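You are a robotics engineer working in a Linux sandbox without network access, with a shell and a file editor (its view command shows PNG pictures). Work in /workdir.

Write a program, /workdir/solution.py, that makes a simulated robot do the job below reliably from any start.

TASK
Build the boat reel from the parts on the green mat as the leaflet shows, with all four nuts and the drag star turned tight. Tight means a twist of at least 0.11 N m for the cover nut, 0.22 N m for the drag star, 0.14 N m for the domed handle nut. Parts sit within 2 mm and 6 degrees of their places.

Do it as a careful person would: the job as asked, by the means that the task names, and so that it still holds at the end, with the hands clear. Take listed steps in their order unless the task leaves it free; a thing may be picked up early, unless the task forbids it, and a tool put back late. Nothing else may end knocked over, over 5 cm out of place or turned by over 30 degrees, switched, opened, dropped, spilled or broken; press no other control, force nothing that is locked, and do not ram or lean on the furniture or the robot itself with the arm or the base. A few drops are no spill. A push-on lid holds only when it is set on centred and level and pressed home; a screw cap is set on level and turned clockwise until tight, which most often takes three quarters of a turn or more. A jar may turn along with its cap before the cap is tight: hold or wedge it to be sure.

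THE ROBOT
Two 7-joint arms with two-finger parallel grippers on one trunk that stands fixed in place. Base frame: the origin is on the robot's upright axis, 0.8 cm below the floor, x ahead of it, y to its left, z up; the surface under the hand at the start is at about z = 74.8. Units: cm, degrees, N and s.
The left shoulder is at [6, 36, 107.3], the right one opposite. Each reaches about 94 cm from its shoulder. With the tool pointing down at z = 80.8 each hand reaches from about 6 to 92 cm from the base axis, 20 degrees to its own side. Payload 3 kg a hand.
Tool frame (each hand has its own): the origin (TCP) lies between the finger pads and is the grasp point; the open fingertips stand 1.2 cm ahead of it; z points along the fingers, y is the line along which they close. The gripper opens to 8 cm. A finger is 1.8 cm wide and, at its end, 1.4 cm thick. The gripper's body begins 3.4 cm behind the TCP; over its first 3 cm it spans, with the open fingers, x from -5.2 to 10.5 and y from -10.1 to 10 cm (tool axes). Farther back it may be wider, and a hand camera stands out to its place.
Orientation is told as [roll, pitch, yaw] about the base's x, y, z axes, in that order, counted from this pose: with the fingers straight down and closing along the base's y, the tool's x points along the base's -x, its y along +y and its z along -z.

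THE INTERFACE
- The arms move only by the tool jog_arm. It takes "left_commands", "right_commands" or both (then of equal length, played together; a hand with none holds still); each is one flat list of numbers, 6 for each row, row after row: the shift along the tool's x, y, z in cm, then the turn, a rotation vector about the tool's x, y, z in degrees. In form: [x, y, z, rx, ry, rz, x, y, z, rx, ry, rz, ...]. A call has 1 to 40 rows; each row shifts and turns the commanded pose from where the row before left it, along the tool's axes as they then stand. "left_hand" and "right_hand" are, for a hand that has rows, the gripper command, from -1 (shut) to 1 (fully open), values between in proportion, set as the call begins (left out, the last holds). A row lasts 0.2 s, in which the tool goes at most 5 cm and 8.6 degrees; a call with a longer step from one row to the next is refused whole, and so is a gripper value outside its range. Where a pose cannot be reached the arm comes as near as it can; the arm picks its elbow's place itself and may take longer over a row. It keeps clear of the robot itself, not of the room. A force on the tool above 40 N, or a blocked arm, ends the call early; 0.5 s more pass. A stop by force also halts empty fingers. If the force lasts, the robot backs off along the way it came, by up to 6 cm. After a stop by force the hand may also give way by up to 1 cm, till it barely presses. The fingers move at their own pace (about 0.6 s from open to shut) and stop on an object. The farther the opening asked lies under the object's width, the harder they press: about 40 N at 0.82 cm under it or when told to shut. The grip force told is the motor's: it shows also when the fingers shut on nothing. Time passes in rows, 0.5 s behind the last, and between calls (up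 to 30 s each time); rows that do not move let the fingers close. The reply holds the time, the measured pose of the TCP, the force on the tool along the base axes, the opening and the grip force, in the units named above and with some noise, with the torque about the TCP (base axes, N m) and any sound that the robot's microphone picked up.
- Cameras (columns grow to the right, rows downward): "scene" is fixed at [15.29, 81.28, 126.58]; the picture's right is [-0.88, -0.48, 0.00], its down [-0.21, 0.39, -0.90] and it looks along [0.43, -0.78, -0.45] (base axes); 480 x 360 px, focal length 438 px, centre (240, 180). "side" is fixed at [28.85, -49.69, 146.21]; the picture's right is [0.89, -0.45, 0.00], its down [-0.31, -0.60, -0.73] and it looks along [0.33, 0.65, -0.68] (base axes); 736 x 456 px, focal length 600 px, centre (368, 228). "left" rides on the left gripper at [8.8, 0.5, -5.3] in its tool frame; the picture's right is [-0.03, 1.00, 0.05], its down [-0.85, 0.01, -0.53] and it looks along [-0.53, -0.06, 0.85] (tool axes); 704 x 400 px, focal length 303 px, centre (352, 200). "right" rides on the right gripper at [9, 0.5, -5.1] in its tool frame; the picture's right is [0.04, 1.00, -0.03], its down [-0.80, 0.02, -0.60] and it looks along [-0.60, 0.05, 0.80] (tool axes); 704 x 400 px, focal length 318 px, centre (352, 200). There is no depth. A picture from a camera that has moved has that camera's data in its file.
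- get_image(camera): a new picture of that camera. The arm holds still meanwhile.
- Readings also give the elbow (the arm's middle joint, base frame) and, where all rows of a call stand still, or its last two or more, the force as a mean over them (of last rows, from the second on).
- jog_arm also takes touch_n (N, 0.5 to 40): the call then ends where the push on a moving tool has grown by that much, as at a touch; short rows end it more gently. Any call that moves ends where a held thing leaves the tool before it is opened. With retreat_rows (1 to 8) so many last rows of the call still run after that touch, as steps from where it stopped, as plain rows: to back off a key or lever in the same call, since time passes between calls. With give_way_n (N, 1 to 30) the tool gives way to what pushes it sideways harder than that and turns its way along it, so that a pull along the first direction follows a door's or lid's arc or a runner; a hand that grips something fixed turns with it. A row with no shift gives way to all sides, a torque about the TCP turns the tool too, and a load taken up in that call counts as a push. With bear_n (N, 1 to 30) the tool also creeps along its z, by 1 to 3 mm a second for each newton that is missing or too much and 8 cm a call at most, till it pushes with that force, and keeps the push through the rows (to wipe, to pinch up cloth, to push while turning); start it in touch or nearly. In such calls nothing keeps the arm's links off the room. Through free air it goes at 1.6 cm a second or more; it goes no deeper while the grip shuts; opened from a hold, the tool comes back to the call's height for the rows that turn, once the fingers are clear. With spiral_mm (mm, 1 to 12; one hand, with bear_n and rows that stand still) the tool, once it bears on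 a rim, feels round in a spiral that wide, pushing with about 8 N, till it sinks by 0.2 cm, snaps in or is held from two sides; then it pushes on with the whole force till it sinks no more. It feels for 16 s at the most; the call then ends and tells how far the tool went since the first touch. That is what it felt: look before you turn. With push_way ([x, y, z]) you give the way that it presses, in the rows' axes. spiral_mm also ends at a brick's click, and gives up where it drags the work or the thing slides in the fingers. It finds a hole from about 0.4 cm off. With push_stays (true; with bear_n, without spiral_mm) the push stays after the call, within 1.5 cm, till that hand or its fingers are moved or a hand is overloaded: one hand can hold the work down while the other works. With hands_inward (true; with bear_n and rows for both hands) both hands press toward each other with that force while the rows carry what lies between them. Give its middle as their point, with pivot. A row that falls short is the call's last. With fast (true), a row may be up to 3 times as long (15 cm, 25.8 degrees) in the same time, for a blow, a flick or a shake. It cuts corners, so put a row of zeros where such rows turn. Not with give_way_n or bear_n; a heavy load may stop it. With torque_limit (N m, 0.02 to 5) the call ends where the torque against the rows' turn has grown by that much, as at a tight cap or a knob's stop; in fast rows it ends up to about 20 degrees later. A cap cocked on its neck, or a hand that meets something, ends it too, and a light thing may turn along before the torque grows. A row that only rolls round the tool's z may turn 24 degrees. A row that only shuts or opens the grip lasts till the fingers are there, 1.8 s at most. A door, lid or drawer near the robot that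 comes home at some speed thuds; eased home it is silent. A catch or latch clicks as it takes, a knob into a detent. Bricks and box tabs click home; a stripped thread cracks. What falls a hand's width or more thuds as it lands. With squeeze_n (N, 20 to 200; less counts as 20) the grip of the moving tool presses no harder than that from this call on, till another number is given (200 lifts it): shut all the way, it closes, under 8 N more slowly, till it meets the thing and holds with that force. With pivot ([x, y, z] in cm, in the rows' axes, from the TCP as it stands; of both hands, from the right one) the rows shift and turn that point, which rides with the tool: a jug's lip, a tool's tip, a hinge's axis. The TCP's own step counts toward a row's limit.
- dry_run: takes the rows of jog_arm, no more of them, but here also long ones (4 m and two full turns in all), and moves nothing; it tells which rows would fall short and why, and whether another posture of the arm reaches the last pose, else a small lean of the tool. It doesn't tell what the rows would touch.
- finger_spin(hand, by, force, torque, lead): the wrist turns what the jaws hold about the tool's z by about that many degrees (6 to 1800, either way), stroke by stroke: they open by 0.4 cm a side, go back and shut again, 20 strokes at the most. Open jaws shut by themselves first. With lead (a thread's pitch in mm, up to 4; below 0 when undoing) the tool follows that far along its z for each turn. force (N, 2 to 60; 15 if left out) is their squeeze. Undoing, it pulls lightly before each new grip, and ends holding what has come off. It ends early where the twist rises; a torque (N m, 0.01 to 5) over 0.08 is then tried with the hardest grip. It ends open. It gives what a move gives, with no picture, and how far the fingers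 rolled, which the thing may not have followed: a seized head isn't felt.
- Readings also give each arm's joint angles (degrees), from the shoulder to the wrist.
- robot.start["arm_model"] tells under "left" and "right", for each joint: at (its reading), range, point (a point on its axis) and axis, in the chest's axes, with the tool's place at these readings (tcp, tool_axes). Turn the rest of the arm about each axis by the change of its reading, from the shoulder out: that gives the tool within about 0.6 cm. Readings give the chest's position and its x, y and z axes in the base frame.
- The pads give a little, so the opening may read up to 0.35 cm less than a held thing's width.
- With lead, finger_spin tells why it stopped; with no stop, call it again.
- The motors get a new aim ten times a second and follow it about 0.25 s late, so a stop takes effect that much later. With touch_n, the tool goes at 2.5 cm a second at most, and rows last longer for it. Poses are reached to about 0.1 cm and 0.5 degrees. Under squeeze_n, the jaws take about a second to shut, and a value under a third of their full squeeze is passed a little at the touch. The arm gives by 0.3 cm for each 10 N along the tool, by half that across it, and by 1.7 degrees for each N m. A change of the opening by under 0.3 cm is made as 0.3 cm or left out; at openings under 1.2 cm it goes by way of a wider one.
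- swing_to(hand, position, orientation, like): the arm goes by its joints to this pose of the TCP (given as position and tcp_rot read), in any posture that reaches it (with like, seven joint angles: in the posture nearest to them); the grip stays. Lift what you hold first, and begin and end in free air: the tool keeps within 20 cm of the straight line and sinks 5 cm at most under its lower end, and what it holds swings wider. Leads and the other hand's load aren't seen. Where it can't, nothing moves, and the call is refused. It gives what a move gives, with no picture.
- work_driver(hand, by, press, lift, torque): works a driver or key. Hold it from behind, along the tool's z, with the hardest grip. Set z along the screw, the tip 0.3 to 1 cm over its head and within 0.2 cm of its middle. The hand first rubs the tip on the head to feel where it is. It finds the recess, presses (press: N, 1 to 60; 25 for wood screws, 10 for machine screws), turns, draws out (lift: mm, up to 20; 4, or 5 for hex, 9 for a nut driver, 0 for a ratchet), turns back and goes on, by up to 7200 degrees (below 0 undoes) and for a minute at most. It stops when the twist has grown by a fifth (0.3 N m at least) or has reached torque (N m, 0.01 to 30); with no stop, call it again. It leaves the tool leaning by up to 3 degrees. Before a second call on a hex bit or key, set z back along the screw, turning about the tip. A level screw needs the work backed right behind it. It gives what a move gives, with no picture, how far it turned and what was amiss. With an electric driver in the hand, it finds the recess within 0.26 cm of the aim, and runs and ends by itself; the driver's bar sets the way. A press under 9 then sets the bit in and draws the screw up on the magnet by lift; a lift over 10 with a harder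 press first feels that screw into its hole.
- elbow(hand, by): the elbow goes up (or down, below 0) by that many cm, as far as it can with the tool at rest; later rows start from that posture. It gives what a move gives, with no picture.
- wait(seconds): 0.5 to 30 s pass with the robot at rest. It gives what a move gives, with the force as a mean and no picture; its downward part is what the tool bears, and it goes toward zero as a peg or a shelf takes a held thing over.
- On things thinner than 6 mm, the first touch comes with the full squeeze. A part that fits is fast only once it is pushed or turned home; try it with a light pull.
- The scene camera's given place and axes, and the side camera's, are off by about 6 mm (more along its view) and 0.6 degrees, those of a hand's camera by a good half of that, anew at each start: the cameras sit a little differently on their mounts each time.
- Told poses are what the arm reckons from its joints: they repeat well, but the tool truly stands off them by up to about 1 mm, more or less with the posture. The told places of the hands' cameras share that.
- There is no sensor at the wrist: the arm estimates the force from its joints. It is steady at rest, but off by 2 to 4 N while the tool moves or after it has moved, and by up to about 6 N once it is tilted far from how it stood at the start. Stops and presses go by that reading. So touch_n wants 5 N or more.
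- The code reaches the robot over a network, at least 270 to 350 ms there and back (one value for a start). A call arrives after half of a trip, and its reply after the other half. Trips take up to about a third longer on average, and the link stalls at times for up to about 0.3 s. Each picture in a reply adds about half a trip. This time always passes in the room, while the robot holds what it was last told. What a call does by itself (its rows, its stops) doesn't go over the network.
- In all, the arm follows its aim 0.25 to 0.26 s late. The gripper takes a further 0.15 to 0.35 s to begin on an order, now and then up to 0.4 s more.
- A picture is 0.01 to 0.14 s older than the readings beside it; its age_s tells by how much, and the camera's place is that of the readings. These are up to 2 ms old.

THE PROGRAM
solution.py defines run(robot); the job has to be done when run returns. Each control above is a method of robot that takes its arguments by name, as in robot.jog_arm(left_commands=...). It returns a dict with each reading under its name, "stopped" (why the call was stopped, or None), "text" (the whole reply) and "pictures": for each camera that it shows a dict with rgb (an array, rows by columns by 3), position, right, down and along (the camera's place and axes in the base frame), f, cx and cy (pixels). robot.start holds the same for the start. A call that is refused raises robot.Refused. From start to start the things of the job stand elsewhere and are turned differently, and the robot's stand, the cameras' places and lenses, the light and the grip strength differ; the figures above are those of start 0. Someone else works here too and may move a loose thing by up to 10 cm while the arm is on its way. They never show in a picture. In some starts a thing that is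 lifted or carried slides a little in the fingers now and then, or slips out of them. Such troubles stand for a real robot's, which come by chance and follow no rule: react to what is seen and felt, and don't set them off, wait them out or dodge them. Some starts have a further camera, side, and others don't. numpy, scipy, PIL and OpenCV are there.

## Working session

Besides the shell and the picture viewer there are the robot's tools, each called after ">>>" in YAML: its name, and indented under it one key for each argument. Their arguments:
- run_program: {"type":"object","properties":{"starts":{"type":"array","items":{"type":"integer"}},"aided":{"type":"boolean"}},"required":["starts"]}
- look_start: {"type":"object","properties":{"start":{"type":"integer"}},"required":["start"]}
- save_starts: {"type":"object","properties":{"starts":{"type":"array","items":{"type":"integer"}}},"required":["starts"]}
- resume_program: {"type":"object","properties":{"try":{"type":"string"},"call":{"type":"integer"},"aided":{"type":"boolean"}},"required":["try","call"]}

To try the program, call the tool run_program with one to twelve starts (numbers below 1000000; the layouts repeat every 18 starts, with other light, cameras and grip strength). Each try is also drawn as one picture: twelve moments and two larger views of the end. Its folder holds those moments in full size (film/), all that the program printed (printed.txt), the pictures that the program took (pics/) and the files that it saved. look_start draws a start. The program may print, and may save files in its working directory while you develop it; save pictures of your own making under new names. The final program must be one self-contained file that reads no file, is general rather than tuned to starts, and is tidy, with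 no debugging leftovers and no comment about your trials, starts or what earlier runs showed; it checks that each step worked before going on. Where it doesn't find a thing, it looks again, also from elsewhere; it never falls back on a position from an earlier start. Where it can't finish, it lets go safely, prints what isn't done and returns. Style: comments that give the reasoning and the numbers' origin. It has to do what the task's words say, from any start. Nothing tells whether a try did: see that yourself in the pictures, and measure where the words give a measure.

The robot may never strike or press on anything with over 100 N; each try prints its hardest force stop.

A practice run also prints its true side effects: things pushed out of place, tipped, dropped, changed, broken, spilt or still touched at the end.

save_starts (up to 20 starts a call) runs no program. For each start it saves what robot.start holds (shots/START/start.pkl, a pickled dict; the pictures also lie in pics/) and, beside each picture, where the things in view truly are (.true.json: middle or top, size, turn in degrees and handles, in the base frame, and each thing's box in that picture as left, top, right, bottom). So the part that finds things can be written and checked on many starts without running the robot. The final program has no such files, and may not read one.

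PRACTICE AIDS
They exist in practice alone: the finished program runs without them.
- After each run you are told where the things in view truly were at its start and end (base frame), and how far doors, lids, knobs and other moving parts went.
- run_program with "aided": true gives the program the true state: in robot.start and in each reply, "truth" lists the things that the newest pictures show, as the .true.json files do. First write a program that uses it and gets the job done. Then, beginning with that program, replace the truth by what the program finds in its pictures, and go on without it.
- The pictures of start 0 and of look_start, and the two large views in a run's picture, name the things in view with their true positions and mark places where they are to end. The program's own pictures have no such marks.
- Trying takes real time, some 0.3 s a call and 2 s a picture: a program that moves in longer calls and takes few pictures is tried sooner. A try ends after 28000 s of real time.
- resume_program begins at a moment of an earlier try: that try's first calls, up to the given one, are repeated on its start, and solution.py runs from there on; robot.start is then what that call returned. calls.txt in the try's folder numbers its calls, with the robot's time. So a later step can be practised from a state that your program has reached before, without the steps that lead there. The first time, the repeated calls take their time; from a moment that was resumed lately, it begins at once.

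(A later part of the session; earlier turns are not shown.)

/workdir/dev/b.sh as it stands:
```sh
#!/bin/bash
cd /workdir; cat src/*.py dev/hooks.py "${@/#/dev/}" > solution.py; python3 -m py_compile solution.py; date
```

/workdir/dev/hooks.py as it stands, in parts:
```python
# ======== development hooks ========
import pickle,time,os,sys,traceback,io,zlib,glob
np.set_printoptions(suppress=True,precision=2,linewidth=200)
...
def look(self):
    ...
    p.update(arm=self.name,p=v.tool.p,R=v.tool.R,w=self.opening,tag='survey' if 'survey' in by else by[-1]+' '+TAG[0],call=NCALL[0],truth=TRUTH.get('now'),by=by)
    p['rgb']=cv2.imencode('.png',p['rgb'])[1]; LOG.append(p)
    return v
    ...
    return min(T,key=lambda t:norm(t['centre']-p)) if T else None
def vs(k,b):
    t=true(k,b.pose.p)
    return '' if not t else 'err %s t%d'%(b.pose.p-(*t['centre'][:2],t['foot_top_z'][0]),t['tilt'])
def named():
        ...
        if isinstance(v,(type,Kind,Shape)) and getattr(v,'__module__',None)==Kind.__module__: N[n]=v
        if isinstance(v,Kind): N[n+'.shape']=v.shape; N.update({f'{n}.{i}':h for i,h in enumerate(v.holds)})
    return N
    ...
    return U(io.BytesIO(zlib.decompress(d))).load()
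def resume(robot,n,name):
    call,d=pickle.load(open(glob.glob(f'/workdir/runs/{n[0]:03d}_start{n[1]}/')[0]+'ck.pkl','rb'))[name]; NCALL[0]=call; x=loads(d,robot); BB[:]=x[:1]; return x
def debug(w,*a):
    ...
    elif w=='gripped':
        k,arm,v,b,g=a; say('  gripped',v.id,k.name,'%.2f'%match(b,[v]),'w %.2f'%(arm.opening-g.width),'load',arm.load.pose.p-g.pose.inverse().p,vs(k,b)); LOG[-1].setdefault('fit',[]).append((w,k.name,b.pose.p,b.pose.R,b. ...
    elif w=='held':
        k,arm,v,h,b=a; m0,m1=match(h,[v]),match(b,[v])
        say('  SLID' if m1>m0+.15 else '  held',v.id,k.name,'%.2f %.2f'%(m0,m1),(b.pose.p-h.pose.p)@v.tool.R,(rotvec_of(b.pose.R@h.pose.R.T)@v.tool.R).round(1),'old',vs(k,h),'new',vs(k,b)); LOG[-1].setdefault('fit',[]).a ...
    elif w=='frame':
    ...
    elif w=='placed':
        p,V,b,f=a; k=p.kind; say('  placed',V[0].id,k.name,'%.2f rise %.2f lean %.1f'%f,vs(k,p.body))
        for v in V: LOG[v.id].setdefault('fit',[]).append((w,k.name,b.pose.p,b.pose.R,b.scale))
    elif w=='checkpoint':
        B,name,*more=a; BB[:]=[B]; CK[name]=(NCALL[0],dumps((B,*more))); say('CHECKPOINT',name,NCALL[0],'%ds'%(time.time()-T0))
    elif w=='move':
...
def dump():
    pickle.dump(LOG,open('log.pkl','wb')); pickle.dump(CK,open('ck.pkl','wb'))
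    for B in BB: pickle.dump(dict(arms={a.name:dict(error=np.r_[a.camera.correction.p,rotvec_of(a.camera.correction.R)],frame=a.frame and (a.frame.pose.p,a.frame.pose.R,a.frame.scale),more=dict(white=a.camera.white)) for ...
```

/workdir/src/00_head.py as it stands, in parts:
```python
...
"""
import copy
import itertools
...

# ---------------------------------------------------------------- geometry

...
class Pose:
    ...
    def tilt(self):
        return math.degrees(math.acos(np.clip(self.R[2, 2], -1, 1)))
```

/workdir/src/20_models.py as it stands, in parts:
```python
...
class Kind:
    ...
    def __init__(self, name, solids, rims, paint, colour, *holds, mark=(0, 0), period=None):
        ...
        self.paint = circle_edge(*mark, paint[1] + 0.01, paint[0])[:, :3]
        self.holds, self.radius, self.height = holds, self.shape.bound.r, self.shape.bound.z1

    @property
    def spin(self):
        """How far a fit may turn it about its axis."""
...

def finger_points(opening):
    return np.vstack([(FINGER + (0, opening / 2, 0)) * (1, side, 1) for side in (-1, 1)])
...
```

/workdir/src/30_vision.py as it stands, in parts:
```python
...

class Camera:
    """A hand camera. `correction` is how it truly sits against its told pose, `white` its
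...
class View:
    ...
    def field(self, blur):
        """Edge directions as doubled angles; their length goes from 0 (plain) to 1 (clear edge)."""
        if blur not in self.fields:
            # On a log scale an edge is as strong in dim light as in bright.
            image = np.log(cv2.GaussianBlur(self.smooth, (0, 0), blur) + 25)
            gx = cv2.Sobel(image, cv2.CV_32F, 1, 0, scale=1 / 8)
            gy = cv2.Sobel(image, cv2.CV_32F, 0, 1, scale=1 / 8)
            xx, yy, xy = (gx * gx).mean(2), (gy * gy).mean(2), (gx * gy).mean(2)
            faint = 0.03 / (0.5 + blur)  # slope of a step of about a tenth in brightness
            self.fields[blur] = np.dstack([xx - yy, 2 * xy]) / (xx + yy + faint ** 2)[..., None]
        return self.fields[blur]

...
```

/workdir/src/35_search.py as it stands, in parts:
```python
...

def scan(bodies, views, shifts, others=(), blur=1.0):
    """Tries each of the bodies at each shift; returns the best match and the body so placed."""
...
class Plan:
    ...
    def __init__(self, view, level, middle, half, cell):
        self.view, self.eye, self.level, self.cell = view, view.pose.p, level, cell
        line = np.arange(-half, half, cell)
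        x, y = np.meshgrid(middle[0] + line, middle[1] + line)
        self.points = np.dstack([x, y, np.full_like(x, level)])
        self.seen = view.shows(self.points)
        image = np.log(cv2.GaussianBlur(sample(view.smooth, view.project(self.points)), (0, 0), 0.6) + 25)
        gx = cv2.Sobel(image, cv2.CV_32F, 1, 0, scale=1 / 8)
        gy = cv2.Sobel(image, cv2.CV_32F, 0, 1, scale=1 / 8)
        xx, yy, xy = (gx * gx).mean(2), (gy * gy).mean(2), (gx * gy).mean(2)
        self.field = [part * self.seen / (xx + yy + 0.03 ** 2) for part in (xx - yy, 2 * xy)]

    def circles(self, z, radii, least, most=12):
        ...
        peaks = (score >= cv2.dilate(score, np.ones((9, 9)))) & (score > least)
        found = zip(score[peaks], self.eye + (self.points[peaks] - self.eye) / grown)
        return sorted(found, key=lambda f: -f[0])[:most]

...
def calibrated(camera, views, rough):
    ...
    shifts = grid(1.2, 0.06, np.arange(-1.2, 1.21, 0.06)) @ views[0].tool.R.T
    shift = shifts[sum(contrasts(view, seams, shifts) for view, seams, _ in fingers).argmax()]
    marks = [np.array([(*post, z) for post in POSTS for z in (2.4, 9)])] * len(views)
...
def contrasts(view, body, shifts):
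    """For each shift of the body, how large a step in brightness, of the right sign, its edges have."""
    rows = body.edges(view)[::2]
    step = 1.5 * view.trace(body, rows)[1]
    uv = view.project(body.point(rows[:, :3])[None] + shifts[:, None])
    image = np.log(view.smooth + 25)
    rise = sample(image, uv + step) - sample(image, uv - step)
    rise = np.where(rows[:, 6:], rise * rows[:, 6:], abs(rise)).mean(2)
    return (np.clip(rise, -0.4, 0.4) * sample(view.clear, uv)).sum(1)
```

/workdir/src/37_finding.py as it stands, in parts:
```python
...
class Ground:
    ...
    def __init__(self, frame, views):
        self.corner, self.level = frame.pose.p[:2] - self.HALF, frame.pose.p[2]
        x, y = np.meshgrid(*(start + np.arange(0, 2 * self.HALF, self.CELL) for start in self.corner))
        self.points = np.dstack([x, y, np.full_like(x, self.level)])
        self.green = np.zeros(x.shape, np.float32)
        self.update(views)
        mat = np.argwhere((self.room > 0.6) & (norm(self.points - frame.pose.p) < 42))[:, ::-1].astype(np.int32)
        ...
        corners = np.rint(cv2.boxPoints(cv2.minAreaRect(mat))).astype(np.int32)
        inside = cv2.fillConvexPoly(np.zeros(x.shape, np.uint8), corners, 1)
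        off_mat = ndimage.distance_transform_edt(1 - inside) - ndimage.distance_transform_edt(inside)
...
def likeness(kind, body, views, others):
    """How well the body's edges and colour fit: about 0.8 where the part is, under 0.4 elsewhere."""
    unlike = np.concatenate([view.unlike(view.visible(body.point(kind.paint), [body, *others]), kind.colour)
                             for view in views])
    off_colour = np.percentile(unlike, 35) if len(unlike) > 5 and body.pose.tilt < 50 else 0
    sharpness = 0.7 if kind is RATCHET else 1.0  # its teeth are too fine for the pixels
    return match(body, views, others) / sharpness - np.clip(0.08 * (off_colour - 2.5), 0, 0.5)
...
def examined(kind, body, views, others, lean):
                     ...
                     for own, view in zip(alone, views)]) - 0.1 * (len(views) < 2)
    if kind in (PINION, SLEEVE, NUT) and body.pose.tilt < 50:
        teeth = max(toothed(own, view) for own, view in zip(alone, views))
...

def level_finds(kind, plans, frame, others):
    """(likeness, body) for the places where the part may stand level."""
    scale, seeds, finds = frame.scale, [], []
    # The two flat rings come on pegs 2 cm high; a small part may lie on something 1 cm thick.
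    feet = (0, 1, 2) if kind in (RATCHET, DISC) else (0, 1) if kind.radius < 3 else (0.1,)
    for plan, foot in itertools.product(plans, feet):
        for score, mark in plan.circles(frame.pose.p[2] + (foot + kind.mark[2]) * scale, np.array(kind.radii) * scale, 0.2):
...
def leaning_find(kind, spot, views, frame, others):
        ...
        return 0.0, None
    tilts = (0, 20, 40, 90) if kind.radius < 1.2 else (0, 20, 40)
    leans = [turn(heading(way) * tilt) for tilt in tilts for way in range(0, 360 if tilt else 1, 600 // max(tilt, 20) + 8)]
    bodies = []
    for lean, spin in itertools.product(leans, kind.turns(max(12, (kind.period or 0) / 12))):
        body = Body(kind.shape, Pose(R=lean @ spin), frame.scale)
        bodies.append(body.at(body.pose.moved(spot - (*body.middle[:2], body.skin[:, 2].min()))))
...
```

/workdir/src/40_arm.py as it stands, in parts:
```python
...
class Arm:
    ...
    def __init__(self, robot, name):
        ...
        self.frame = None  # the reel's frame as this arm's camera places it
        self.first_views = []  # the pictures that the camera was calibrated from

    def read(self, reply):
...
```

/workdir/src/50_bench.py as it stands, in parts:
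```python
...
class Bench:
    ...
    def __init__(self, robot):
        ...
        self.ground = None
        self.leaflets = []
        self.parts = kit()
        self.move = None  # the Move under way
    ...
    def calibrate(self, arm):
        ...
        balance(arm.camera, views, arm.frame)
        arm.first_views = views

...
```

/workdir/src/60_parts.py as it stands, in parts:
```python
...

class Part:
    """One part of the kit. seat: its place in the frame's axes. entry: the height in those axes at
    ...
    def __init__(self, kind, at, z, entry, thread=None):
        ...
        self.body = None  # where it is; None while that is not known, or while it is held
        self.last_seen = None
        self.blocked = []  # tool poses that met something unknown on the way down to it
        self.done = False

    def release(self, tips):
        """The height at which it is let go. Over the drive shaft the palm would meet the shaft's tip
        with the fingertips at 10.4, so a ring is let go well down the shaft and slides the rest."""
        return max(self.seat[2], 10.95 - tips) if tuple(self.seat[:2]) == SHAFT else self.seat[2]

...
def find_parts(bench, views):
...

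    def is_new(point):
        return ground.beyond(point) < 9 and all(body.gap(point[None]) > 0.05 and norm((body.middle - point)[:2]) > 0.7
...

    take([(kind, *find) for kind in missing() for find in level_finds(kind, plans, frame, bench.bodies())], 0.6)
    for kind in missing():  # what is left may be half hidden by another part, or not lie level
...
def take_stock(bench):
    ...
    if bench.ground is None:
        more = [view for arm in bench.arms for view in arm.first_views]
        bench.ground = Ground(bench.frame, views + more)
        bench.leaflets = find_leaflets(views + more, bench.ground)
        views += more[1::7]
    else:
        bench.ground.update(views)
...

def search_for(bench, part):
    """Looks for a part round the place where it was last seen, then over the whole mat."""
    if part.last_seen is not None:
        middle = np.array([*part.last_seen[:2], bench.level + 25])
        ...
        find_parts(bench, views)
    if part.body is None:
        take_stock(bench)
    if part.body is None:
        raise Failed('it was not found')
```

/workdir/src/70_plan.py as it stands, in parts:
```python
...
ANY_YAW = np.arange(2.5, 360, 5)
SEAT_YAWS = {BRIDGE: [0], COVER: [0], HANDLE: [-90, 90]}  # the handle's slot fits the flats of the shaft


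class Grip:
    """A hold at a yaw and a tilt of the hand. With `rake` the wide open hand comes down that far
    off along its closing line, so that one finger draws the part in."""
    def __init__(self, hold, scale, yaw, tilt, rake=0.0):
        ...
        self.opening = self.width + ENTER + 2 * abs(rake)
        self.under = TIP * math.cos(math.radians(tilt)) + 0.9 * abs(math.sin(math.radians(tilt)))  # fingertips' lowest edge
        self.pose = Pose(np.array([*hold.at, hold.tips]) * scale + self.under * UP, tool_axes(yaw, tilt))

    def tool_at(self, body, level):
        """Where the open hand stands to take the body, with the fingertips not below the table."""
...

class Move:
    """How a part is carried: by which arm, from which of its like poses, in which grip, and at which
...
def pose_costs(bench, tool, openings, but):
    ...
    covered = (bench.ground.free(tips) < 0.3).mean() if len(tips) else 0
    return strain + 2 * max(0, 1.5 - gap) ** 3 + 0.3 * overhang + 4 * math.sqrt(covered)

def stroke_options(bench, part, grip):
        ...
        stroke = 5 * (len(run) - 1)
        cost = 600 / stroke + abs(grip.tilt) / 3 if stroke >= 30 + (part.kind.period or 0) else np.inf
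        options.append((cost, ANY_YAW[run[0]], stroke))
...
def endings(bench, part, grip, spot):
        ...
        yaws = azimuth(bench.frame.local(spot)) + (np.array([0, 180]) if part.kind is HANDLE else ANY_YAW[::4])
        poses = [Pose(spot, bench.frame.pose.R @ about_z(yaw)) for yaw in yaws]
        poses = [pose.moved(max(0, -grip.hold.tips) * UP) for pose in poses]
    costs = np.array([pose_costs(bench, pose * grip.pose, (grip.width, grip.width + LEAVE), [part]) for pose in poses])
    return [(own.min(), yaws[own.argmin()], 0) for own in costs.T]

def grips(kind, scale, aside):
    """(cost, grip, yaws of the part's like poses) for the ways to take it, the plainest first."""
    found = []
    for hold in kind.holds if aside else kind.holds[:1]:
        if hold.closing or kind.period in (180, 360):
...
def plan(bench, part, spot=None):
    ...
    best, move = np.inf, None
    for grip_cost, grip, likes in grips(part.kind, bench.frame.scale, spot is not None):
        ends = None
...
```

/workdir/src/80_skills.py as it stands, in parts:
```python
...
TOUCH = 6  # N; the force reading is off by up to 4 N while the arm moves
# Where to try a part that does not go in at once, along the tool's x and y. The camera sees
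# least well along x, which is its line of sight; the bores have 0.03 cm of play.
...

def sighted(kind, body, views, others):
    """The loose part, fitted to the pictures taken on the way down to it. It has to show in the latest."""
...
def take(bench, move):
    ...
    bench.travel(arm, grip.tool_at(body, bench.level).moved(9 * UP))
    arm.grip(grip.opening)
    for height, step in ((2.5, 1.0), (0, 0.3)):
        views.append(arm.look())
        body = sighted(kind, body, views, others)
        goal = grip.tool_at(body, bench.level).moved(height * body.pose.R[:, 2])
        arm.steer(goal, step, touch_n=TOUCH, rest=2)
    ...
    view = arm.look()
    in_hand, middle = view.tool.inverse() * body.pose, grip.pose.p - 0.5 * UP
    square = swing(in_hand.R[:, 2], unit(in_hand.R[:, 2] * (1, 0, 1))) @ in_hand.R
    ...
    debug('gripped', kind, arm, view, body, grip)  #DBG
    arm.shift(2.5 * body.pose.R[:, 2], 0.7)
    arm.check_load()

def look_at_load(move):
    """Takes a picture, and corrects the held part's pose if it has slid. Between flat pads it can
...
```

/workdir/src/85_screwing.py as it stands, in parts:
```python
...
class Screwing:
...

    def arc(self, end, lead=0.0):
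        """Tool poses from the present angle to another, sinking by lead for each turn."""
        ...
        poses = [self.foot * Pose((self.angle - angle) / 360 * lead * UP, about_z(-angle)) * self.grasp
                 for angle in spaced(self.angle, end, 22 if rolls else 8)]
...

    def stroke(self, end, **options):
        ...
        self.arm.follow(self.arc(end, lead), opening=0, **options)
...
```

View /workdir/v/a.png

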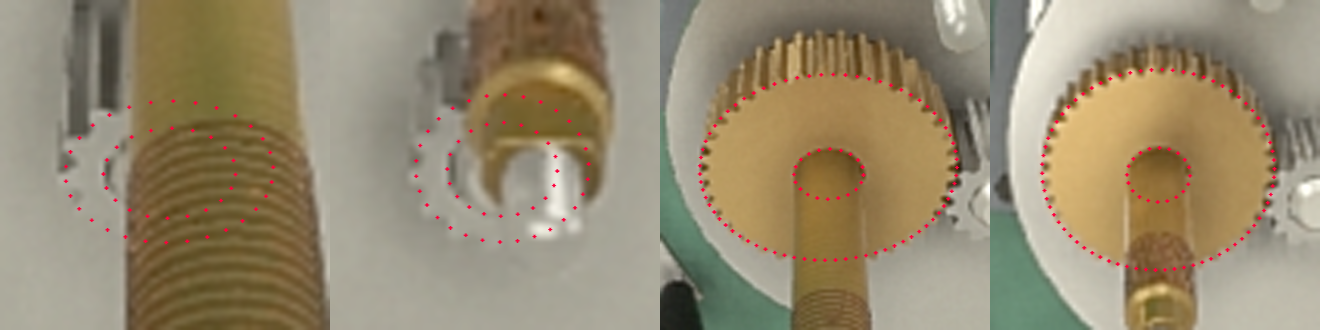

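```bash
cd /workdir && cp -r src src_v1 && python3 - <<'E'
import re
def sub(f,a,b,n=1):
    p='src/'+f; s=open(p).read(); assert s.count(a)>=1,(f,a); assert n==0 or s.count(a)==n,(f,a,s.count(a)); open(p,'w').write(s.replace(a,b))
# ---- memory
sub('35_search.py','''        line = np.arange(-half, half, cell)
        x, y = np.meshgrid(middle[0] + line, middle[1] + line)
        self.points = np.dstack([x, y, np.full_like(x, level)])
        self.seen = view.shows(self.points)
        image = np.log(cv2.GaussianBlur(sample(view.smooth, view.project(self.points)), (0, 0), 0.6) + 25)
        gx = cv2.Sobel(image, cv2.CV_32F, 1, 0, scale=1 / 8)
        gy = cv2.Sobel(image, cv2.CV_32F, 0, 1, scale=1 / 8)
        xx, yy, xy = (gx * gx).mean(2), (gy * gy).mean(2), (gx * gy).mean(2)
        self.field = [part * self.seen / (xx + yy + 0.03 ** 2) for part in (xx - yy, 2 * xy)]
''','''        self.corner = np.array([middle[0] - half, middle[1] - half, level])
        points = raster(self.corner, 2 * half, cell)
        field = edge_field(sample(view.smooth, view.project(points)), 0.6, 0.03)
        self.field = cv2.split(field * view.shows(points)[..., None])
''')
sub('35_search.py','''        found = zip(score[peaks], self.eye + (self.points[peaks] - self.eye) / grown)
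''','''        found = [(score[y, x], self.eye + (self.corner + (x * self.cell, y * self.cell, 0) - self.eye) / grown)
                 for y, x in np.argwhere(peaks)]
''')
sub('35_search.py','''def scan(bodies''','''def raster(corner, size, cell):
    """The points of a level square as rows and columns."""
    x, y = np.meshgrid(np.arange(0, size, cell), np.arange(0, size, cell))
    return np.dstack([x, y, np.zeros_like(x)]) + corner


def scan(bodies''')
sub('35_search.py','''    shift = shifts[sum(contrasts(view, seams, shifts) for view, seams, _ in fingers).argmax()]''','''    shift = shifts[sum(contrasts(view, seams, shifts) for view, seams, _ in fingers).argmax()]''')
sub('35_search.py','''    rows = body.edges(view)[::2]
    step = 1.5 * view.trace(body, rows)[1]
    uv = view.project(body.point(rows[:, :3])[None] + shifts[:, None])
    image = np.log(view.smooth + 25)
    rise = sample(image, uv + step) - sample(image, uv - step)
    rise = np.where(rows[:, 6:], rise * rows[:, 6:], abs(rise)).mean(2)
    return (np.clip(rise, -0.4, 0.4) * sample(view.clear, uv)).sum(1)
''','''    rows, image, total = body.edges(view)[::2], np.log(view.smooth + 25), np.zeros(len(shifts))
    for row, normal in zip(rows, view.trace(body, rows)[1]):
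        uv = view.project(body.point(row[:3]) + shifts)
        rise = sample(image, uv + 1.5 * normal) - sample(image, uv - 1.5 * normal)
        total += np.clip((rise * row[6] if row[6] else abs(rise)).mean(1), -0.4, 0.4) * sample(view.clear, uv)
    return total
''')
sub('30_vision.py','''        """Edge directions as doubled angles; their length goes from 0 (plain) to 1 (clear edge)."""
        if blur not in self.fields:
            # On a log scale an edge is as strong in dim light as in bright.
            image = np.log(cv2.GaussianBlur(self.smooth, (0, 0), blur) + 25)
            gx = cv2.Sobel(image, cv2.CV_32F, 1, 0, scale=1 / 8)
            gy = cv2.Sobel(image, cv2.CV_32F, 0, 1, scale=1 / 8)
            xx, yy, xy = (gx * gx).mean(2), (gy * gy).mean(2), (gx * gy).mean(2)
            faint = 0.03 / (0.5 + blur)  # slope of a step of about a tenth in brightness
            self.fields[blur] = np.dstack([xx - yy, 2 * xy]) / (xx + yy + faint ** 2)[..., None]
''','''        if blur not in self.fields:  # a step of about a tenth in brightness counts as faint
            self.fields[blur] = edge_field(self.smooth, blur, 0.03 / (0.5 + blur))
''')
sub('30_vision.py','''class Camera:''','''def edge_field(image, blur, faint):
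    """Edge directions as doubled angles; their length goes from 0 (plain) through 0.5 (faint) to 1."""
    image = np.log(cv2.GaussianBlur(image, (0, 0), blur) + 25)  # so an edge is as strong in dim light as in bright
    gx = cv2.Sobel(image, cv2.CV_32F, 1, 0, scale=1 / 8)
    gy = cv2.Sobel(image, cv2.CV_32F, 0, 1, scale=1 / 8)
    xx, yy, xy = (gx * gx).mean(2), (gy * gy).mean(2), (gx * gy).mean(2)
    return np.dstack([xx - yy, 2 * xy]) / (xx + yy + faint ** 2)[..., None]


class Camera:''')
sub('37_finding.py','''        x, y = np.meshgrid(*(start + np.arange(0, 2 * self.HALF, self.CELL) for start in self.corner))
        self.points = np.dstack([x, y, np.full_like(x, self.level)])
        self.green = np.zeros(x.shape, np.float32)
''','''        self.points = raster([*self.corner, self.level], 2 * self.HALF, self.CELL)
        self.green = np.zeros(self.points.shape[:2], np.float32)
''')
sub('37_finding.py','np.zeros(x.shape, np.uint8)','np.zeros(self.green.shape, np.uint8)')
sub('60_parts.py','''        more = [view for arm in bench.arms for view in arm.first_views]
        bench.ground = Ground(bench.frame, views + more)
        bench.leaflets = find_leaflets(views + more, bench.ground)
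        views += more[1::7]
''','''        bench.ground = Ground(bench.frame, views + bench.first_views)
        bench.leaflets = find_leaflets(views + bench.first_views, bench.ground)
        views += bench.first_views[1::7]  # two of them show what stands close to the frame
        bench.first_views = []
''')
sub('40_arm.py','''        self.first_views = []  # the pictures that the camera was calibrated from
''','')
sub('50_bench.py','''        self.leaflets = []
''','''        self.first_views = []  # the pictures that the cameras were calibrated from
        self.leaflets = []
''')
sub('50_bench.py','arm.first_views = views','self.first_views += views')
# ---- fallen parts
sub('20_models.py','''        self.holds, self.radius, self.height = holds, self.shape.bound.r, self.shape.bound.z1
''','''        self.holds, self.radius, self.height = holds, self.shape.bound.r, self.shape.bound.z1
        self.fallen = Shape([Rod(s.r, s.z0, s.z1, 'tbsh', s.at, s.bores) if isinstance(s, Rod) and s.z1 - s.z0 > 0.25 else s
                             for s in solids])  # on its side it shows all its rims
''')
sub('37_finding.py','''    unlike = np.concatenate([view.unlike(view.visible(body.point(kind.paint), [body, *others]), kind.colour)
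                             for view in views])
    off_colour = np.percentile(unlike, 35) if len(unlike) > 5 and body.pose.tilt < 50 else 0
''','''    if body.shape is kind.fallen:  # of its side's colour, all that is known is that it is not the mat's
        return match(body, views, others) - 0.3 * np.mean([view.unlike(body.middle, 'mat') < 2 for view in views])
    unlike = np.concatenate([view.unlike(view.visible(body.point(kind.paint), [body, *others]), kind.colour)
                             for view in views])
    off_colour = np.percentile(unlike, 35) if len(unlike) > 5 else 0
''')
sub('37_finding.py','''    if kind in (PINION, SLEEVE, NUT) and body.pose.tilt < 50:''','''    if kind in (PINION, SLEEVE, NUT) and body.shape is kind.shape:''')
sub('37_finding.py','''    tilts = (0, 20, 40, 90) if kind.radius < 1.2 else (0, 20, 40)
''','''    tilts = (0, 20, 40, 90) if kind.height > 0.55 * kind.radius or kind is HANDLE else (0, 20, 40)
''')
sub('37_finding.py','''        body = Body(kind.shape, Pose(R=lean @ spin), frame.scale)''','''        body = Body(kind.shape if lean[2, 2] > 0.5 else kind.fallen, Pose(R=lean @ spin), frame.scale)''')
sub('37_finding.py','''def level_finds(kind, plans, frame, others):
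    """(likeness, body) for the places where the part may stand level."""
    scale, seeds, finds = frame.scale, [], []
    # The two flat rings come on pegs 2 cm high; a small part may lie on something 1 cm thick.
    feet = (0, 1, 2) if kind in (RATCHET, DISC) else (0, 1) if kind.radius < 3 else (0.1,)
''','''def level_finds(kind, feet, plans, frame, others):
    """(likeness, body) for the places where the part may stand level, its foot at one of these heights."""
    scale, seeds, finds = frame.scale, [], []
''')
sub('60_parts.py','''    def is_new(point):''','''    def standing(kind):
        # The two flat rings come on pegs 2 cm high; a small part may lie on something 1 cm thick.
        feet = [0, 1, 2] if kind in (RATCHET, DISC) else [0, 1] if kind.radius < 3 else [0.1]
        if missing()[kind].fell:  # it may lie on the side plate, or on the topmost wide part of the reel
            feet.append(max([2.3] + [p.seat[2] + p.kind.mark[2] for p in bench.parts if p.done and p.kind.radius > 3]))
        return level_finds(kind, feet, plans, frame, bench.bodies())

    def is_new(point):''')
sub('60_parts.py','level_finds(kind, plans, frame, bench.bodies())','standing(kind)',2)
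sub('60_parts.py','''p.done and p.kind.radius > 3]''','''p.done and p.kind.radii[0] > 3]''')
sub('60_parts.py','''        self.last_seen = None
''','''        self.last_seen = None
        self.fell = False
''')
sub('60_parts.py','''def search_for(bench, part):
    """Looks for a part round the place where it was last seen, then over the whole mat."""
''','''def over_place(bench, part, frame, views):
    """Fits the part on its seat or above it. Returns its likeness, its height over the seat and its body."""
    kind, others = part.kind, bench.bodies([part])
    seated = [part.seated(frame, yaw) for yaw in SEAT_YAWS.get(kind, range(0, kind.period or 1, 3))]
    body = scan(seated, views, np.outer(np.arange(-0.2, part.entry - part.seat[2], 0.05), UP), others)[1]
    body = refine(body, views, others, lean=3, spin=kind.spin)
    found = likeness(kind, body, views, others), frame.local(body.pose.p)[2] - part.seat[2], body
    debug('placed', part, views, found)  #DBG
    return found


def look_at_place(bench, part):
    """The best of over_place in pictures from three sides of the reel."""
    found, riders = [(0.0, 0.0, None)], [p.body for p in bench.parts if p.done]
    frame, eye = bench.frame, bench.frame.point([0, 0, 27])
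    for view in bench.look_down([eye + 8 * heading(way) for way in (90, 180, 270)]):
        found.append(over_place(bench, part, refine(frame, [view], spin=1, riders=riders), [view]))
    return max(found, key=lambda f: f[0])


def search_for(bench, part):
    """Looks for a part round the place where it was last seen, on the reel, then over the whole mat."""
''')
sub('60_parts.py','''    if part.body is None:
        take_stock(bench)
''','''    if part.body is None and part.fell:
        score, rise, body = look_at_place(bench, part)
        if score > 0.45:
            part.body, part.done = body, rise < SEATED and not part.thread
    if part.body is None:
        take_stock(bench)
''')
sub('60_parts.py','''class Part:''','''SEAT_YAWS = {BRIDGE: [0], COVER: [0], HANDLE: [-90, 90]}  # the handle's slot fits the flats of the shaft
SEATED = 0.3  # heights are known to about 0.15 cm, and what could stop a part short is at least 0.4 cm higher


class Part:''')
sub('70_plan.py','''SEAT_YAWS = {BRIDGE: [0], COVER: [0], HANDLE: [-90, 90]}  # the handle's slot fits the flats of the shaft
''','')
# ---- planning
sub('20_models.py','''def finger_points''','''SIGHT = spaced((7.5, 0.4, -4.4), (2.2, 0.1, -0.7), 0.5)  # the camera's line of sight toward the pads


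def finger_points''')
sub('20_models.py','''2.5)])


SIGHT''','''2.5)])
SIGHT''')
sub('70_plan.py','''    return strain + 2 * max(0, 1.5 - gap) ** 3 + 0.3 * overhang + 4 * math.sqrt(covered)''','''    hidden = max(0, 0.8 - bench.gap(tool(SIGHT), but))
    return strain + 2 * max(0, 1.5 - gap) ** 3 + 0.3 * overhang + 4 * math.sqrt(covered) + 3 * hidden''')
sub('70_plan.py','stroke >= 30 + (part.kind.period or 0)','stroke >= 40 + (part.kind.period or 0)')
sub('70_plan.py','''        self.under = TIP * math.cos(math.radians(tilt)) + 0.9 * abs(math.sin(math.radians(tilt)))  # fingertips' lowest edge
        self.pose = Pose(np.array([*hold.at, hold.tips]) * scale + self.under * UP, tool_axes(yaw, tilt))
''','''        self.under = TIP * math.cos(math.radians(tilt)) + 0.9 * abs(math.sin(math.radians(tilt)))  # fingertips' lowest edge
        self.pose = Pose(np.array([*hold.at, hold.tips]) * scale + self.under * UP, tool_axes(yaw, tilt))
        self.rest = Pose(max(0, -hold.tips) * UP)  # how the part stands over the mat when it is let go there
''')
sub('70_plan.py','''class Move:''','''class RightingGrip(Grip):
    """A grip across a part that lies on its side. The hand goes from one tilt to another, which
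    sets the part up far enough to settle on its foot."""

    def __init__(self, kind, body, level, tilt, end_tilt):
        hold = kind.holds[-1]
        super().__init__(hold, body.scale, 0, tilt)
        spot = body.point([*hold.at, (hold.tips + kind.height) / 2 - 0.15])
        spot[2] = max(spot[2] + 0.4, level + 0.1 + self.under)
        yaw = azimuth(body.pose.R[:, 2]) + 180 * (end_tilt > tilt)
        self.pose = body.pose.inverse() * Pose(spot, tool_axes(yaw, tilt))
        rest = Pose(R=tool_axes(0, end_tilt) @ self.pose.R.T)
        points = np.vstack([body.at(rest).skin, (rest * self.pose)(finger_points(self.width))])
        self.rest = rest.moved(-points[:, 2].min() * UP)


class Move:''')
sub('70_plan.py','''        poses = [Pose(spot, bench.frame.pose.R @ about_z(yaw)) for yaw in yaws]
        poses = [pose.moved(max(0, -grip.hold.tips) * UP) for pose in poses]
''','''        poses = [Pose(spot, bench.frame.pose.R @ about_z(yaw)) * grip.rest for yaw in yaws]
''')
sub('70_plan.py','''def grips(kind, scale, aside):
    """(cost, grip, yaws of the part's like poses) for the ways to take it, the plainest first."""
    found = []
''','''def grips(bench, part, aside):
    """(cost, grip, yaws of the part's like poses) for the ways to take it, the plainest first."""
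    kind, scale, found = part.kind, part.body.scale, []
    if part.body.shape is kind.fallen:  # near the table the hand can tilt from about -18 to 46 degrees
        return [(cost, RightingGrip(kind, part.body, bench.level, *tilts[::way]), [0])
                for cost, tilts in enumerate([(-18, 46), (-16, 42), (-12, 42)]) for way in (1, -1) if aside]
''')
sub('70_plan.py','grips(part.kind, bench.frame.scale, spot is not None)','grips(bench, part, spot is not None)')

s=open('src/80_skills.py').read()
a=s.index('def look_at_load'); 
head=s[:a]
head=head[:head.index('# Where to try')]+'''# Where to try a part that does not go in at once: so far along the tool's x, which is the camera's
# line of sight and least well known. The bores have 0.03 cm of play. None stands for a spiral.
TRIES = [0, 0.06, -0.06, None, 0.15, -0.15, 0.25, -0.25, 0, None]


'''+head[head.index('def sighted'):]
head=head.replace('''    arm.grip(grip.opening)
    for height''','''    arm.grip(grip.opening)
    away = UP if body.shape is kind.fallen else body.pose.R[:, 2]
    for height''').replace('height * body.pose.R[:, 2]','height * away').replace('2.5 * body.pose.R[:, 2]','2.5 * away')
head=head.replace('grip.pose.p - 0.5 * UP','grip.pose.p - 0.5 * away @ body.pose.R')
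open('src/80_skills.py','w').write(head+'''def look_at_load(bench, move):
    """Takes a picture, and corrects the held part's pose if it has moved in the pads: it may have
    slid down, and also tipped about the closing line. One picture cannot tell more than that."""
    arm, kind, others = move.arm, move.part.kind, bench.bodies()
    arm.check_load()
    view = arm.look()
    held = first = arm.load.at(view.tool * arm.load.pose)
    # Toothed parts may also turn: the star about the finger that lies between two of its arms.
    pivot = (-1.85 * held.scale * (kind is STAR), 0, 0)
    spun = [arm.load.pose * about(pivot, [0, 0, angle]) for angle in (range(-10, 11) if kind in (STAR, RATCHET) else [0])]
    tipped = [about((0, 0, 0.5), [0, angle, 0]) * arm.load.pose for angle in range(-20, 21)]
    for poses in (spun, tipped):
        slid = scan([held.at(view.tool * pose) for pose in poses], [view], np.outer(np.arange(-1, 0.5, 0.02), UP), others)[1]
        if match(slid, [view], others) > max(0.3, match(held, [view], others) + 0.13):
            held = slid
    debug('held', kind, arm, view, first, held, others)  #DBG
    arm.load = held.at(view.tool.inverse() * held.pose)
    return view


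def let_go(move):
    move.arm.grip(move.grip.width + LEAVE)
    move.arm.load = None
    move.arm.shift(2.5 * UP, 0.7, rest=1)


def put_down(bench, move):
    """Sets the held part down on a free place of the mat."""
    part, arm = move.part, move.arm
    options = [(*endings(bench, part, move.grip, spot)[bench.arms.index(arm)], spot) for spot in free_spots(bench, part)]
    cost, yaw, _, spot = min(options, key=lambda option: option[0], default=(np.inf, 0, 0, None))
    if cost == np.inf:
        raise Failed('there is no free place for it')
    pose = Pose(spot, bench.frame.pose.R @ about_z(yaw))
    bench.travel(arm, (pose * move.grip.rest * arm.load.pose.inverse()).moved(9 * UP))
    look_at_load(bench, move)
    for height, step in ((1.0, 1.0), (-0.3, 0.15)):
        arm.steer((pose * move.grip.rest * arm.load.pose.inverse()).moved(height * UP), step, touch_n=TOUCH)
    arm.check_load()
    if arm.load.shape is part.kind.fallen:  # give it room to settle, and look for it afterwards
        arm.grip(move.grip.opening + 1)
        arm.load, part.last_seen = None, spot
        arm.shift(4 * UP, 0.7)
    else:
        part.body, part.blocked = arm.load.at(pose), []
        let_go(move)


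def line_up(bench, move):
    """Brings the held part over its place. Returns the frame as measured from there, in the same
    pictures as the part, so that the errors of the arm and the camera cancel."""
    part, arm = move.part, move.arm
    bench.travel(arm, move.tool_for(bench.frame, max(part.entry + 5, 13.5)))
    views = [look_at_load(bench, move)]
    arm.steer(move.tool_for(bench.frame, part.entry + 1.3), 1.0, touch_n=8, rest=2)
    views.append(look_at_load(bench, move))
    if move.height(bench.frame) > part.entry + 1.7:
        raise Failed('something is in the way above its place')
    hiding = [arm.load.at(view.tool * arm.load.pose) for view in views]
    frame = refine(bench.frame, views, hiding, rise=0.1, spin=1, riders=[p.body for p in bench.parts if p.done])
    debug('frame', frame, bench.frame)  #DBG
    return frame


def feel_down(move, frame, offset, z):
    """Lowers the held part, that far off its measured place, to height z or till it touches."""
    arm = move.arm
    aside = offset * unit(arm.pose.R[:, 0] * (1, 1, 0))
    # The joints' friction holds the hand off its aim by the way it last went, so that way is down.
    above = min(move.height(frame) + 0.3, move.part.entry + 0.5)
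    poses = [arm.corrected(move.tool_for(frame, above + rise).moved(aside)) for rise in (0.4, 0.2, 0)]
    arm.follow(arm.between(arm.aim, poses[0]) + poses, rest=1)
    arm.steer(move.tool_for(frame, z).moved(aside), 0.13, touch_n=TOUCH, rest=1)


def insert(bench, move):
    """Feels the held part down to where it is let go, or to where its thread starts. Returns the
    frame as measured from there."""
    part, arm = move.part, move.arm
    tight = part.kind is BEARING  # it has to be pushed into its cup, and cocks unless it is wiggled
    for _ in range(2):
        frame = line_up(bench, move)
        goal = part.release((arm.load.pose.inverse().p[2] - move.grip.under) / frame.scale)
        in_the_air = not part.thread and goal > part.seat[2] + 0.1
        for offset in [0, None] if tight else TRIES:
            if offset is None:
                arm.spiral(*((20, 0.2) if tight else (10, 0.4)))
            else:
                feel_down(move, frame, offset, goal if in_the_air else goal - 0.45)
            arm.check_load()
            debug('felt', part, arm, frame, offset, goal)  #DBG
            if move.height(frame) < goal + SEATED and (offset is None or not tight):
                return frame
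    raise Failed('it does not go into its place')


def press_home(move):
    """Presses on the part with the shut fingertips, harder than a tight seat takes (25 N)."""
    arm, above = move.arm, move.arm.aim
    arm.grip(0)
    arm.shift(-1.5 * UP, 0.5, touch_n=8, rest=1)
    arm.shift(-2.2 * UP, 0.1, touch_n=28)
    debug('pressed', (arm.pose.p - above.p))  #DBG
    arm.go(above, 0.7)
    arm.grip(move.grip.width + LEAVE)


def check_place(bench, move, frame):
    """Looks whether the part that was let go sits on its seat; in doubt, also from other sides."""
    part, arm = move.part, move.arm
    views = [arm.look()]
    arm.shift(7 * UP, rest=2)
    views.append(arm.look())
    score, rise, body = over_place(bench, part, frame, views)
    if part.kind is PINION:  # steel on steel hardly shows, but it was felt down to its seat
        return
    if score < 0.3 or rise > SEATED:
        score, rise, body = look_at_place(bench, part)
    if score < 0.25:
        part.fell = True
        raise Lost('it is not in its place')
    if rise > SEATED:
        part.body = body
        raise Failed('it stands above its seat')


def place(bench, move):
    """Sets the held part in its place."""
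    frame = insert(bench, move)
    move.part.body = move.part.seated(bench.frame, move.yaw)
    let_go(move)
    if move.part.kind is BEARING:
        press_home(move)
    check_place(bench, move, frame)


''')
sub('60_parts.py','''        """The height at which it is let go. Over the drive shaft the palm would meet the shaft's tip
        with the fingertips at 10.4, so a ring is let go well down the shaft and slides the rest."""
''','''        """The height to which the hand lowers it. Over the drive shaft the palm would meet the shaft's tip
        with the fingertips at 10.4, so a ring is let go well down the shaft and slides the rest."""
        if self.thread:
            return self.thread.start
''')
sub('00_head.py','''        return math.degrees(math.acos(np.clip(self.R[2, 2], -1, 1)))

''','''        return math.degrees(math.acos(np.clip(self.R[2, 2], -1, 1)))


def about(point, rotvec):
    """A turn about an axis through the point."""
    return Pose(point, turn(rotvec)) * Pose(point).inverse()

''')
sub('00_head.py','''# ---------------------------------------------------------------- geometry''','''class Hopeless(Failed):
    """Trying again would not help."""


# ---------------------------------------------------------------- geometry''')
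s=open('src/85_screwing.py').read()
s=s[:s.index('    def tighten')]
s=s.replace('def arc(self, end, lead=0.0):','def arc(self, end, lead=0.0, step=22):').replace('22 if rolls else 8','step if rolls else min(step, 8)')
s=s.replace('def stroke(self, end, **options):','def stroke(self, end, step=22, **options):').replace('self.arc(end, lead)','self.arc(end, lead, step)')
s+='''    def stalls(self, twist):
        """Whether three slow tries to turn on are all stopped by that twist; a single stop may be noise."""
        if self.angle > self.move.stroke - 30:
            self.go_back()
        end = self.angle + 30
        for _ in range(3):
            self.stroke(end, 1.5, torque_limit=twist)
            if self.angle > end - 3:
                return False
        return True

    def tighten(self):
        """Runs the part down till it stalls. A stop by torque swings the wrist back, which loosens
        the part a little, so a plain turn comes last."""
        end, twist = self.move.stroke, self.part.thread.torque
        while self.turned < self.length + 2000:
            self.go_back()
            if self.part.kind is STAR:  # its twist grows by 0.02 N m a degree
                self.stroke(end, torque_limit=1.5 * twist)
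                if self.angle < end - 3 and self.stalls(1.5 * twist):
                    return self.stroke(self.angle + 3, 1.5)
            else:  # on a round nut the pads slip at 0.15 to 0.3 N m, by the grip's strength: tight, and harmless
                self.stroke(end)
                if self.turned > self.length + 540 and self.stalls(1.1 * twist):
                    self.go_back()
                    return self.stroke(min(end, 110))
        raise Hopeless('it turns on without getting tight')


def screw_on(bench, move):
    """Starts the held part on its thread and turns it tight."""
    part = move.part
    for _ in range(4):
        frame = insert(bench, move)
        screwing = Screwing(move, frame)
        if screwing.takes():
            break
    else:
        raise Failed('its thread does not take')
    part.body = part.seated(bench.frame, move.yaw)
    screwing.tighten()
    part.body = part.seated(bench.frame, move.yaw - screwing.angle)
    let_go(move)
    try:
        check_place(bench, move, frame)
    except Failed as error:
        raise Hopeless('it is fast on its thread short of its seat') from error


'''
s=s.replace('''        self.stroke(self.move.stroke)
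        low''','''        self.stroke(self.move.stroke)
        self.arm.check_load()
        low''').replace('''        if abs(self.arm.opening - self.move.grip.width) > 0.5:
            self.arm.load = None
            raise Lost('it is no longer between the fingers')
        return by
''','').replace('; returns how far the hand turned."""','."""').replace('''                    return self.stroke(self.angle + 3, 1.5)''','''                    self.stroke(self.angle + 3, 1.5)
                    return''').replace('''                    return self.stroke(min(end, 110))''','''                    self.stroke(min(end, 110))
                    return''').replace('''        """Lets go and turns back as far as the part's shape allows."""
        grip, kind = self.move.grip, self.part.kind
''','''        """Lets go and turns back as far as the part's shape allows."""
        grip, kind = self.move.grip, self.part.kind
        if self.arm.opening < 0.8:
            self.part.fell = True
            raise Lost('it is no longer between the fingers')
''')
open('src/85_screwing.py','w').write(s)

s=open('src/90_run.py').read()
s=s[:s.index('def make_room')]+'''def make_room(bench, part):
    """Takes off what lies on the part, sets it up if it has fallen over, and moves it if it stands
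    where it will be hard to take."""
    if part.body is None:
        search_for(bench, part)
    if part.done:
        return
    upper = in_the_way(bench, part)
    if upper:
        set_aside(bench, upper)
    cost = cost_ahead(bench, part, part.body)

    def easier(move, spot):
        moved = Body(part.kind.shape, Pose(spot, bench.frame.pose.R @ about_z(move.yaw)), part.body.scale)
        return max(move.cost, cost_ahead(bench, part, moved)) + 4 < cost

    if cost > AWKWARD:
        set_aside(bench, part, easier)
    if part.body is None:
        search_for(bench, part)


def mount(bench, part):
    debug('checkpoint', bench, bench.parts.index(part))  #DBG
    make_room(bench, part)
    if part.done:  # it had slipped from the fingers right into its place
        return
    move = plan(bench, part)
    if move is None:
        part.body, part.last_seen = None, part.body.pose.p
        raise Failed('no hand can get at it')
    take(bench, move)
    (screw_on if part.thread else place)(bench, move)
    part.done = True


def note_loss(bench):
    """Forgets where the part of the move under way is."""
    part, arm = bench.move.part, bench.move.arm
    part.fell |= part.body is None
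    part.last_seen, part.body = arm.pose.p, None


def tidy_up(bench):
    """After a step that failed: puts down what is held, and lifts the hand clear."""
    move = bench.move
    if move and move.arm.load:
        put_down(bench, move)
    elif move and move.arm is bench.active:
        move.arm.grip(max(move.arm.opening, move.grip.width + LEAVE))
        move.arm.shift(4 * UP, 1.0)
    bench.move = None


def persist(bench, step, *arguments, tries=6):
    """Tries a step several times."""
    for left in reversed(range(tries)):
        try:
            tidy_up(bench)
            step(bench, *arguments)
            bench.move = None
            return
        except (Failed, bench.robot.Refused) as error:
            debug('FAILED', error)  #DBG
            if isinstance(error, Lost):
                note_loss(bench)
            if isinstance(error, Hopeless) or not left:
                raise Failed(error) from error


def withdraw(bench):
    """Leaves the hands empty and clear of the work."""
    arm = bench.active
    with contextlib.suppress(Failed):
        persist(bench, tidy_up, tries=2)
    if arm.load:  # no better place was found: lower it where it is
        arm.shift((bench.level - arm.pose.p[2]) * UP, 0.4, touch_n=TOUCH)
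        let_go(bench.move)
    with contextlib.suppress(Failed):
        persist(bench, Bench.park, arm, tries=2)


def run(robot):
    bench = Bench(robot)
    debug('bench', bench)  #DBG
    try:
        persist(bench, Bench.locate_frame, tries=2)
        persist(bench, take_stock, tries=2)
        for part in bench.parts:  # while the frame is bare, the hand gets nearest to it
            if part.body:
                with contextlib.suppress(Failed):  # it is tried again when the part's turn comes
                    persist(bench, make_room, part, tries=3)
        for part in bench.parts:
            persist(bench, mount, part)
        print('The reel is built.')
    except Failed as error:
        print(f'Stopped: {error}. Not done:', ', '.join(part.kind.name for part in bench.parts if not part.done))
    if bench.active:
        withdraw(bench)
'''
open('src/90_run.py','w').write(s)
sub('00_head.py','import copy','import contextlib\nimport copy')
sub('80_skills.py','''    held = first = arm.load.at(view.tool * arm.load.pose)
''','''    held = arm.load.at(view.tool * arm.load.pose)
    first = held  #DBG
''')

# ---- hooks
p='dev/hooks.py'; s=open(p).read()
s=s.replace("import pickle,time","import ctypes,resource\ncv2.setNumThreads(1); LIBC=ctypes.CDLL('libc.so.6')\nimport pickle,time")
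s=s.replace("    p['rgb']=cv2.imencode('.png',p['rgb'])[1]; LOG.append(p)","    os.makedirs('views',exist_ok=True); cv2.imwrite('views/%d.png'%v.id,p['rgb']); p['rgb']=None; LOG.append(p); LIBC.malloc_trim(0)")
s=s.replace("N[n+'.shape']=v.shape;","N[n+'.shape']=v.shape; N[n+'.fallen']=v.fallen;")
s=s.replace("k,arm,v,h,b=a; m0,m1=match(h,[v]),match(b,[v])","k,arm,v,h,b,o=a; m0,m1=match(h,[v],o),match(b,[v],o)")
s=s.replace("say('  SLID' if m1>m0+.15 else '  held',v.id,k.name,'%.2f %.2f'%(m0,m1),(b.pose.p-h.pose.p)@v.tool.R,(rotvec_of(b.pose.R@h.pose.R.T)@v.tool.R).round(1),'old',vs(k,h),'new',vs(k,b));","say(*(('  SLID',v.id,k.name,'%.2f %.2f'%(m0,m1),(b.pose.p-h.pose.p)@v.tool.R,(rotvec_of(b.pose.R@h.pose.R.T)@v.tool.R).round(1),'old',vs(k,h,v.tool.R),'new',vs(k,b,v.tool.R)) if b is not h else ('  held',v.id,k.name,'%.2f'%m0,vs(k,h,v.tool.R))));")
s=s.replace("""def vs(k,b):
    t=true(k,b.pose.p)
    return '' if not t else 'err %s t%d'%(b.pose.p-(*t['centre'][:2],t['foot_top_z'][0]),t['tilt'])""","""def vs(k,b,R=np.eye(3)):
    t=true(k,b.pose.p)
    return '' if not t else 'err %s t%d'%((np.r_[b.middle[:2],b.skin[:,2].min()]+(k is STAR)*.24*heading(t['yaw'])-(*t['centre'][:2],t['foot_top_z'][0]))@R,t['tilt'])""")
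s=s.replace("arm.load.pose.p-g.pose.inverse().p,vs(k,b))","arm.load.pose.p-g.pose.inverse().p,vs(k,b,v.tool.R))")
s=s.replace("p,V,b,f=a; k=p.kind; say('  placed',V[0].id,k.name,'%.2f rise %.2f lean %.1f'%f,vs(k,p.body))","p,V,f=a; k=p.kind; b=f[2]; say('  placed',V[0].id,k.name,'%.2f rise %.2f lean %.1f'%(*f[:2],b.pose.tilt),vs(k,b))")
s=s.replace("CK[name]=(NCALL[0],dumps((B,*more))); say('CHECKPOINT',name,NCALL[0],'%ds'%(time.time()-T0))","os.makedirs('ck',exist_ok=True); open('ck/%d'%NCALL[0],'wb').write(dumps((B,*more))); dump(); say('CHECKPOINT',name,NCALL[0],'%ds cpu %ds %dMB'%(time.time()-T0,time.process_time(),resource.getrusage(0).ru_maxrss/1024))")
s=s.replace("""def resume(robot,n,name):
    call,d=pickle.load(open(glob.glob(f'/workdir/runs/{n[0]:03d}_start{n[1]}/')[0]+'ck.pkl','rb'))[name];""","""def resume(robot,n,call):
    d=open(f'/workdir/runs/{n[0]:03d}_start{n[1]}/ck/{call}','rb').read();""")
s=s.replace("; pickle.dump(CK,open('ck.pkl','wb'))","")
open(p,'w').write(s)
E
tail -9 dev/vw.py; grep -n "def load" -A6 dev/vw.py | head -0; dev/b.sh full.py
```

```text
            Y=int((v-y+.5)*s); cv2.line(o,(0,Y),(6,Y),(255,255,0),1); cv2.putText(o,str(v),(8,Y+4),0,.4,(255,255,0),1)
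    return o
def load(r,n='log.pkl'):
    import glob
    L=pickle.load(open(glob.glob(f'/workdir/runs/{r:03d}_*/' if isinstance(r,int) else f'/workdir/runs/{r[0]:03d}_start{r[1]}/')[0]+n,'rb'))
    if n=='log.pkl':
        for p in L:
            if p['rgb'].ndim<3: p['rgb']=cv2.imdecode(p['rgb'],1)
    return L
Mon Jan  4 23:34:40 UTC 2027
```

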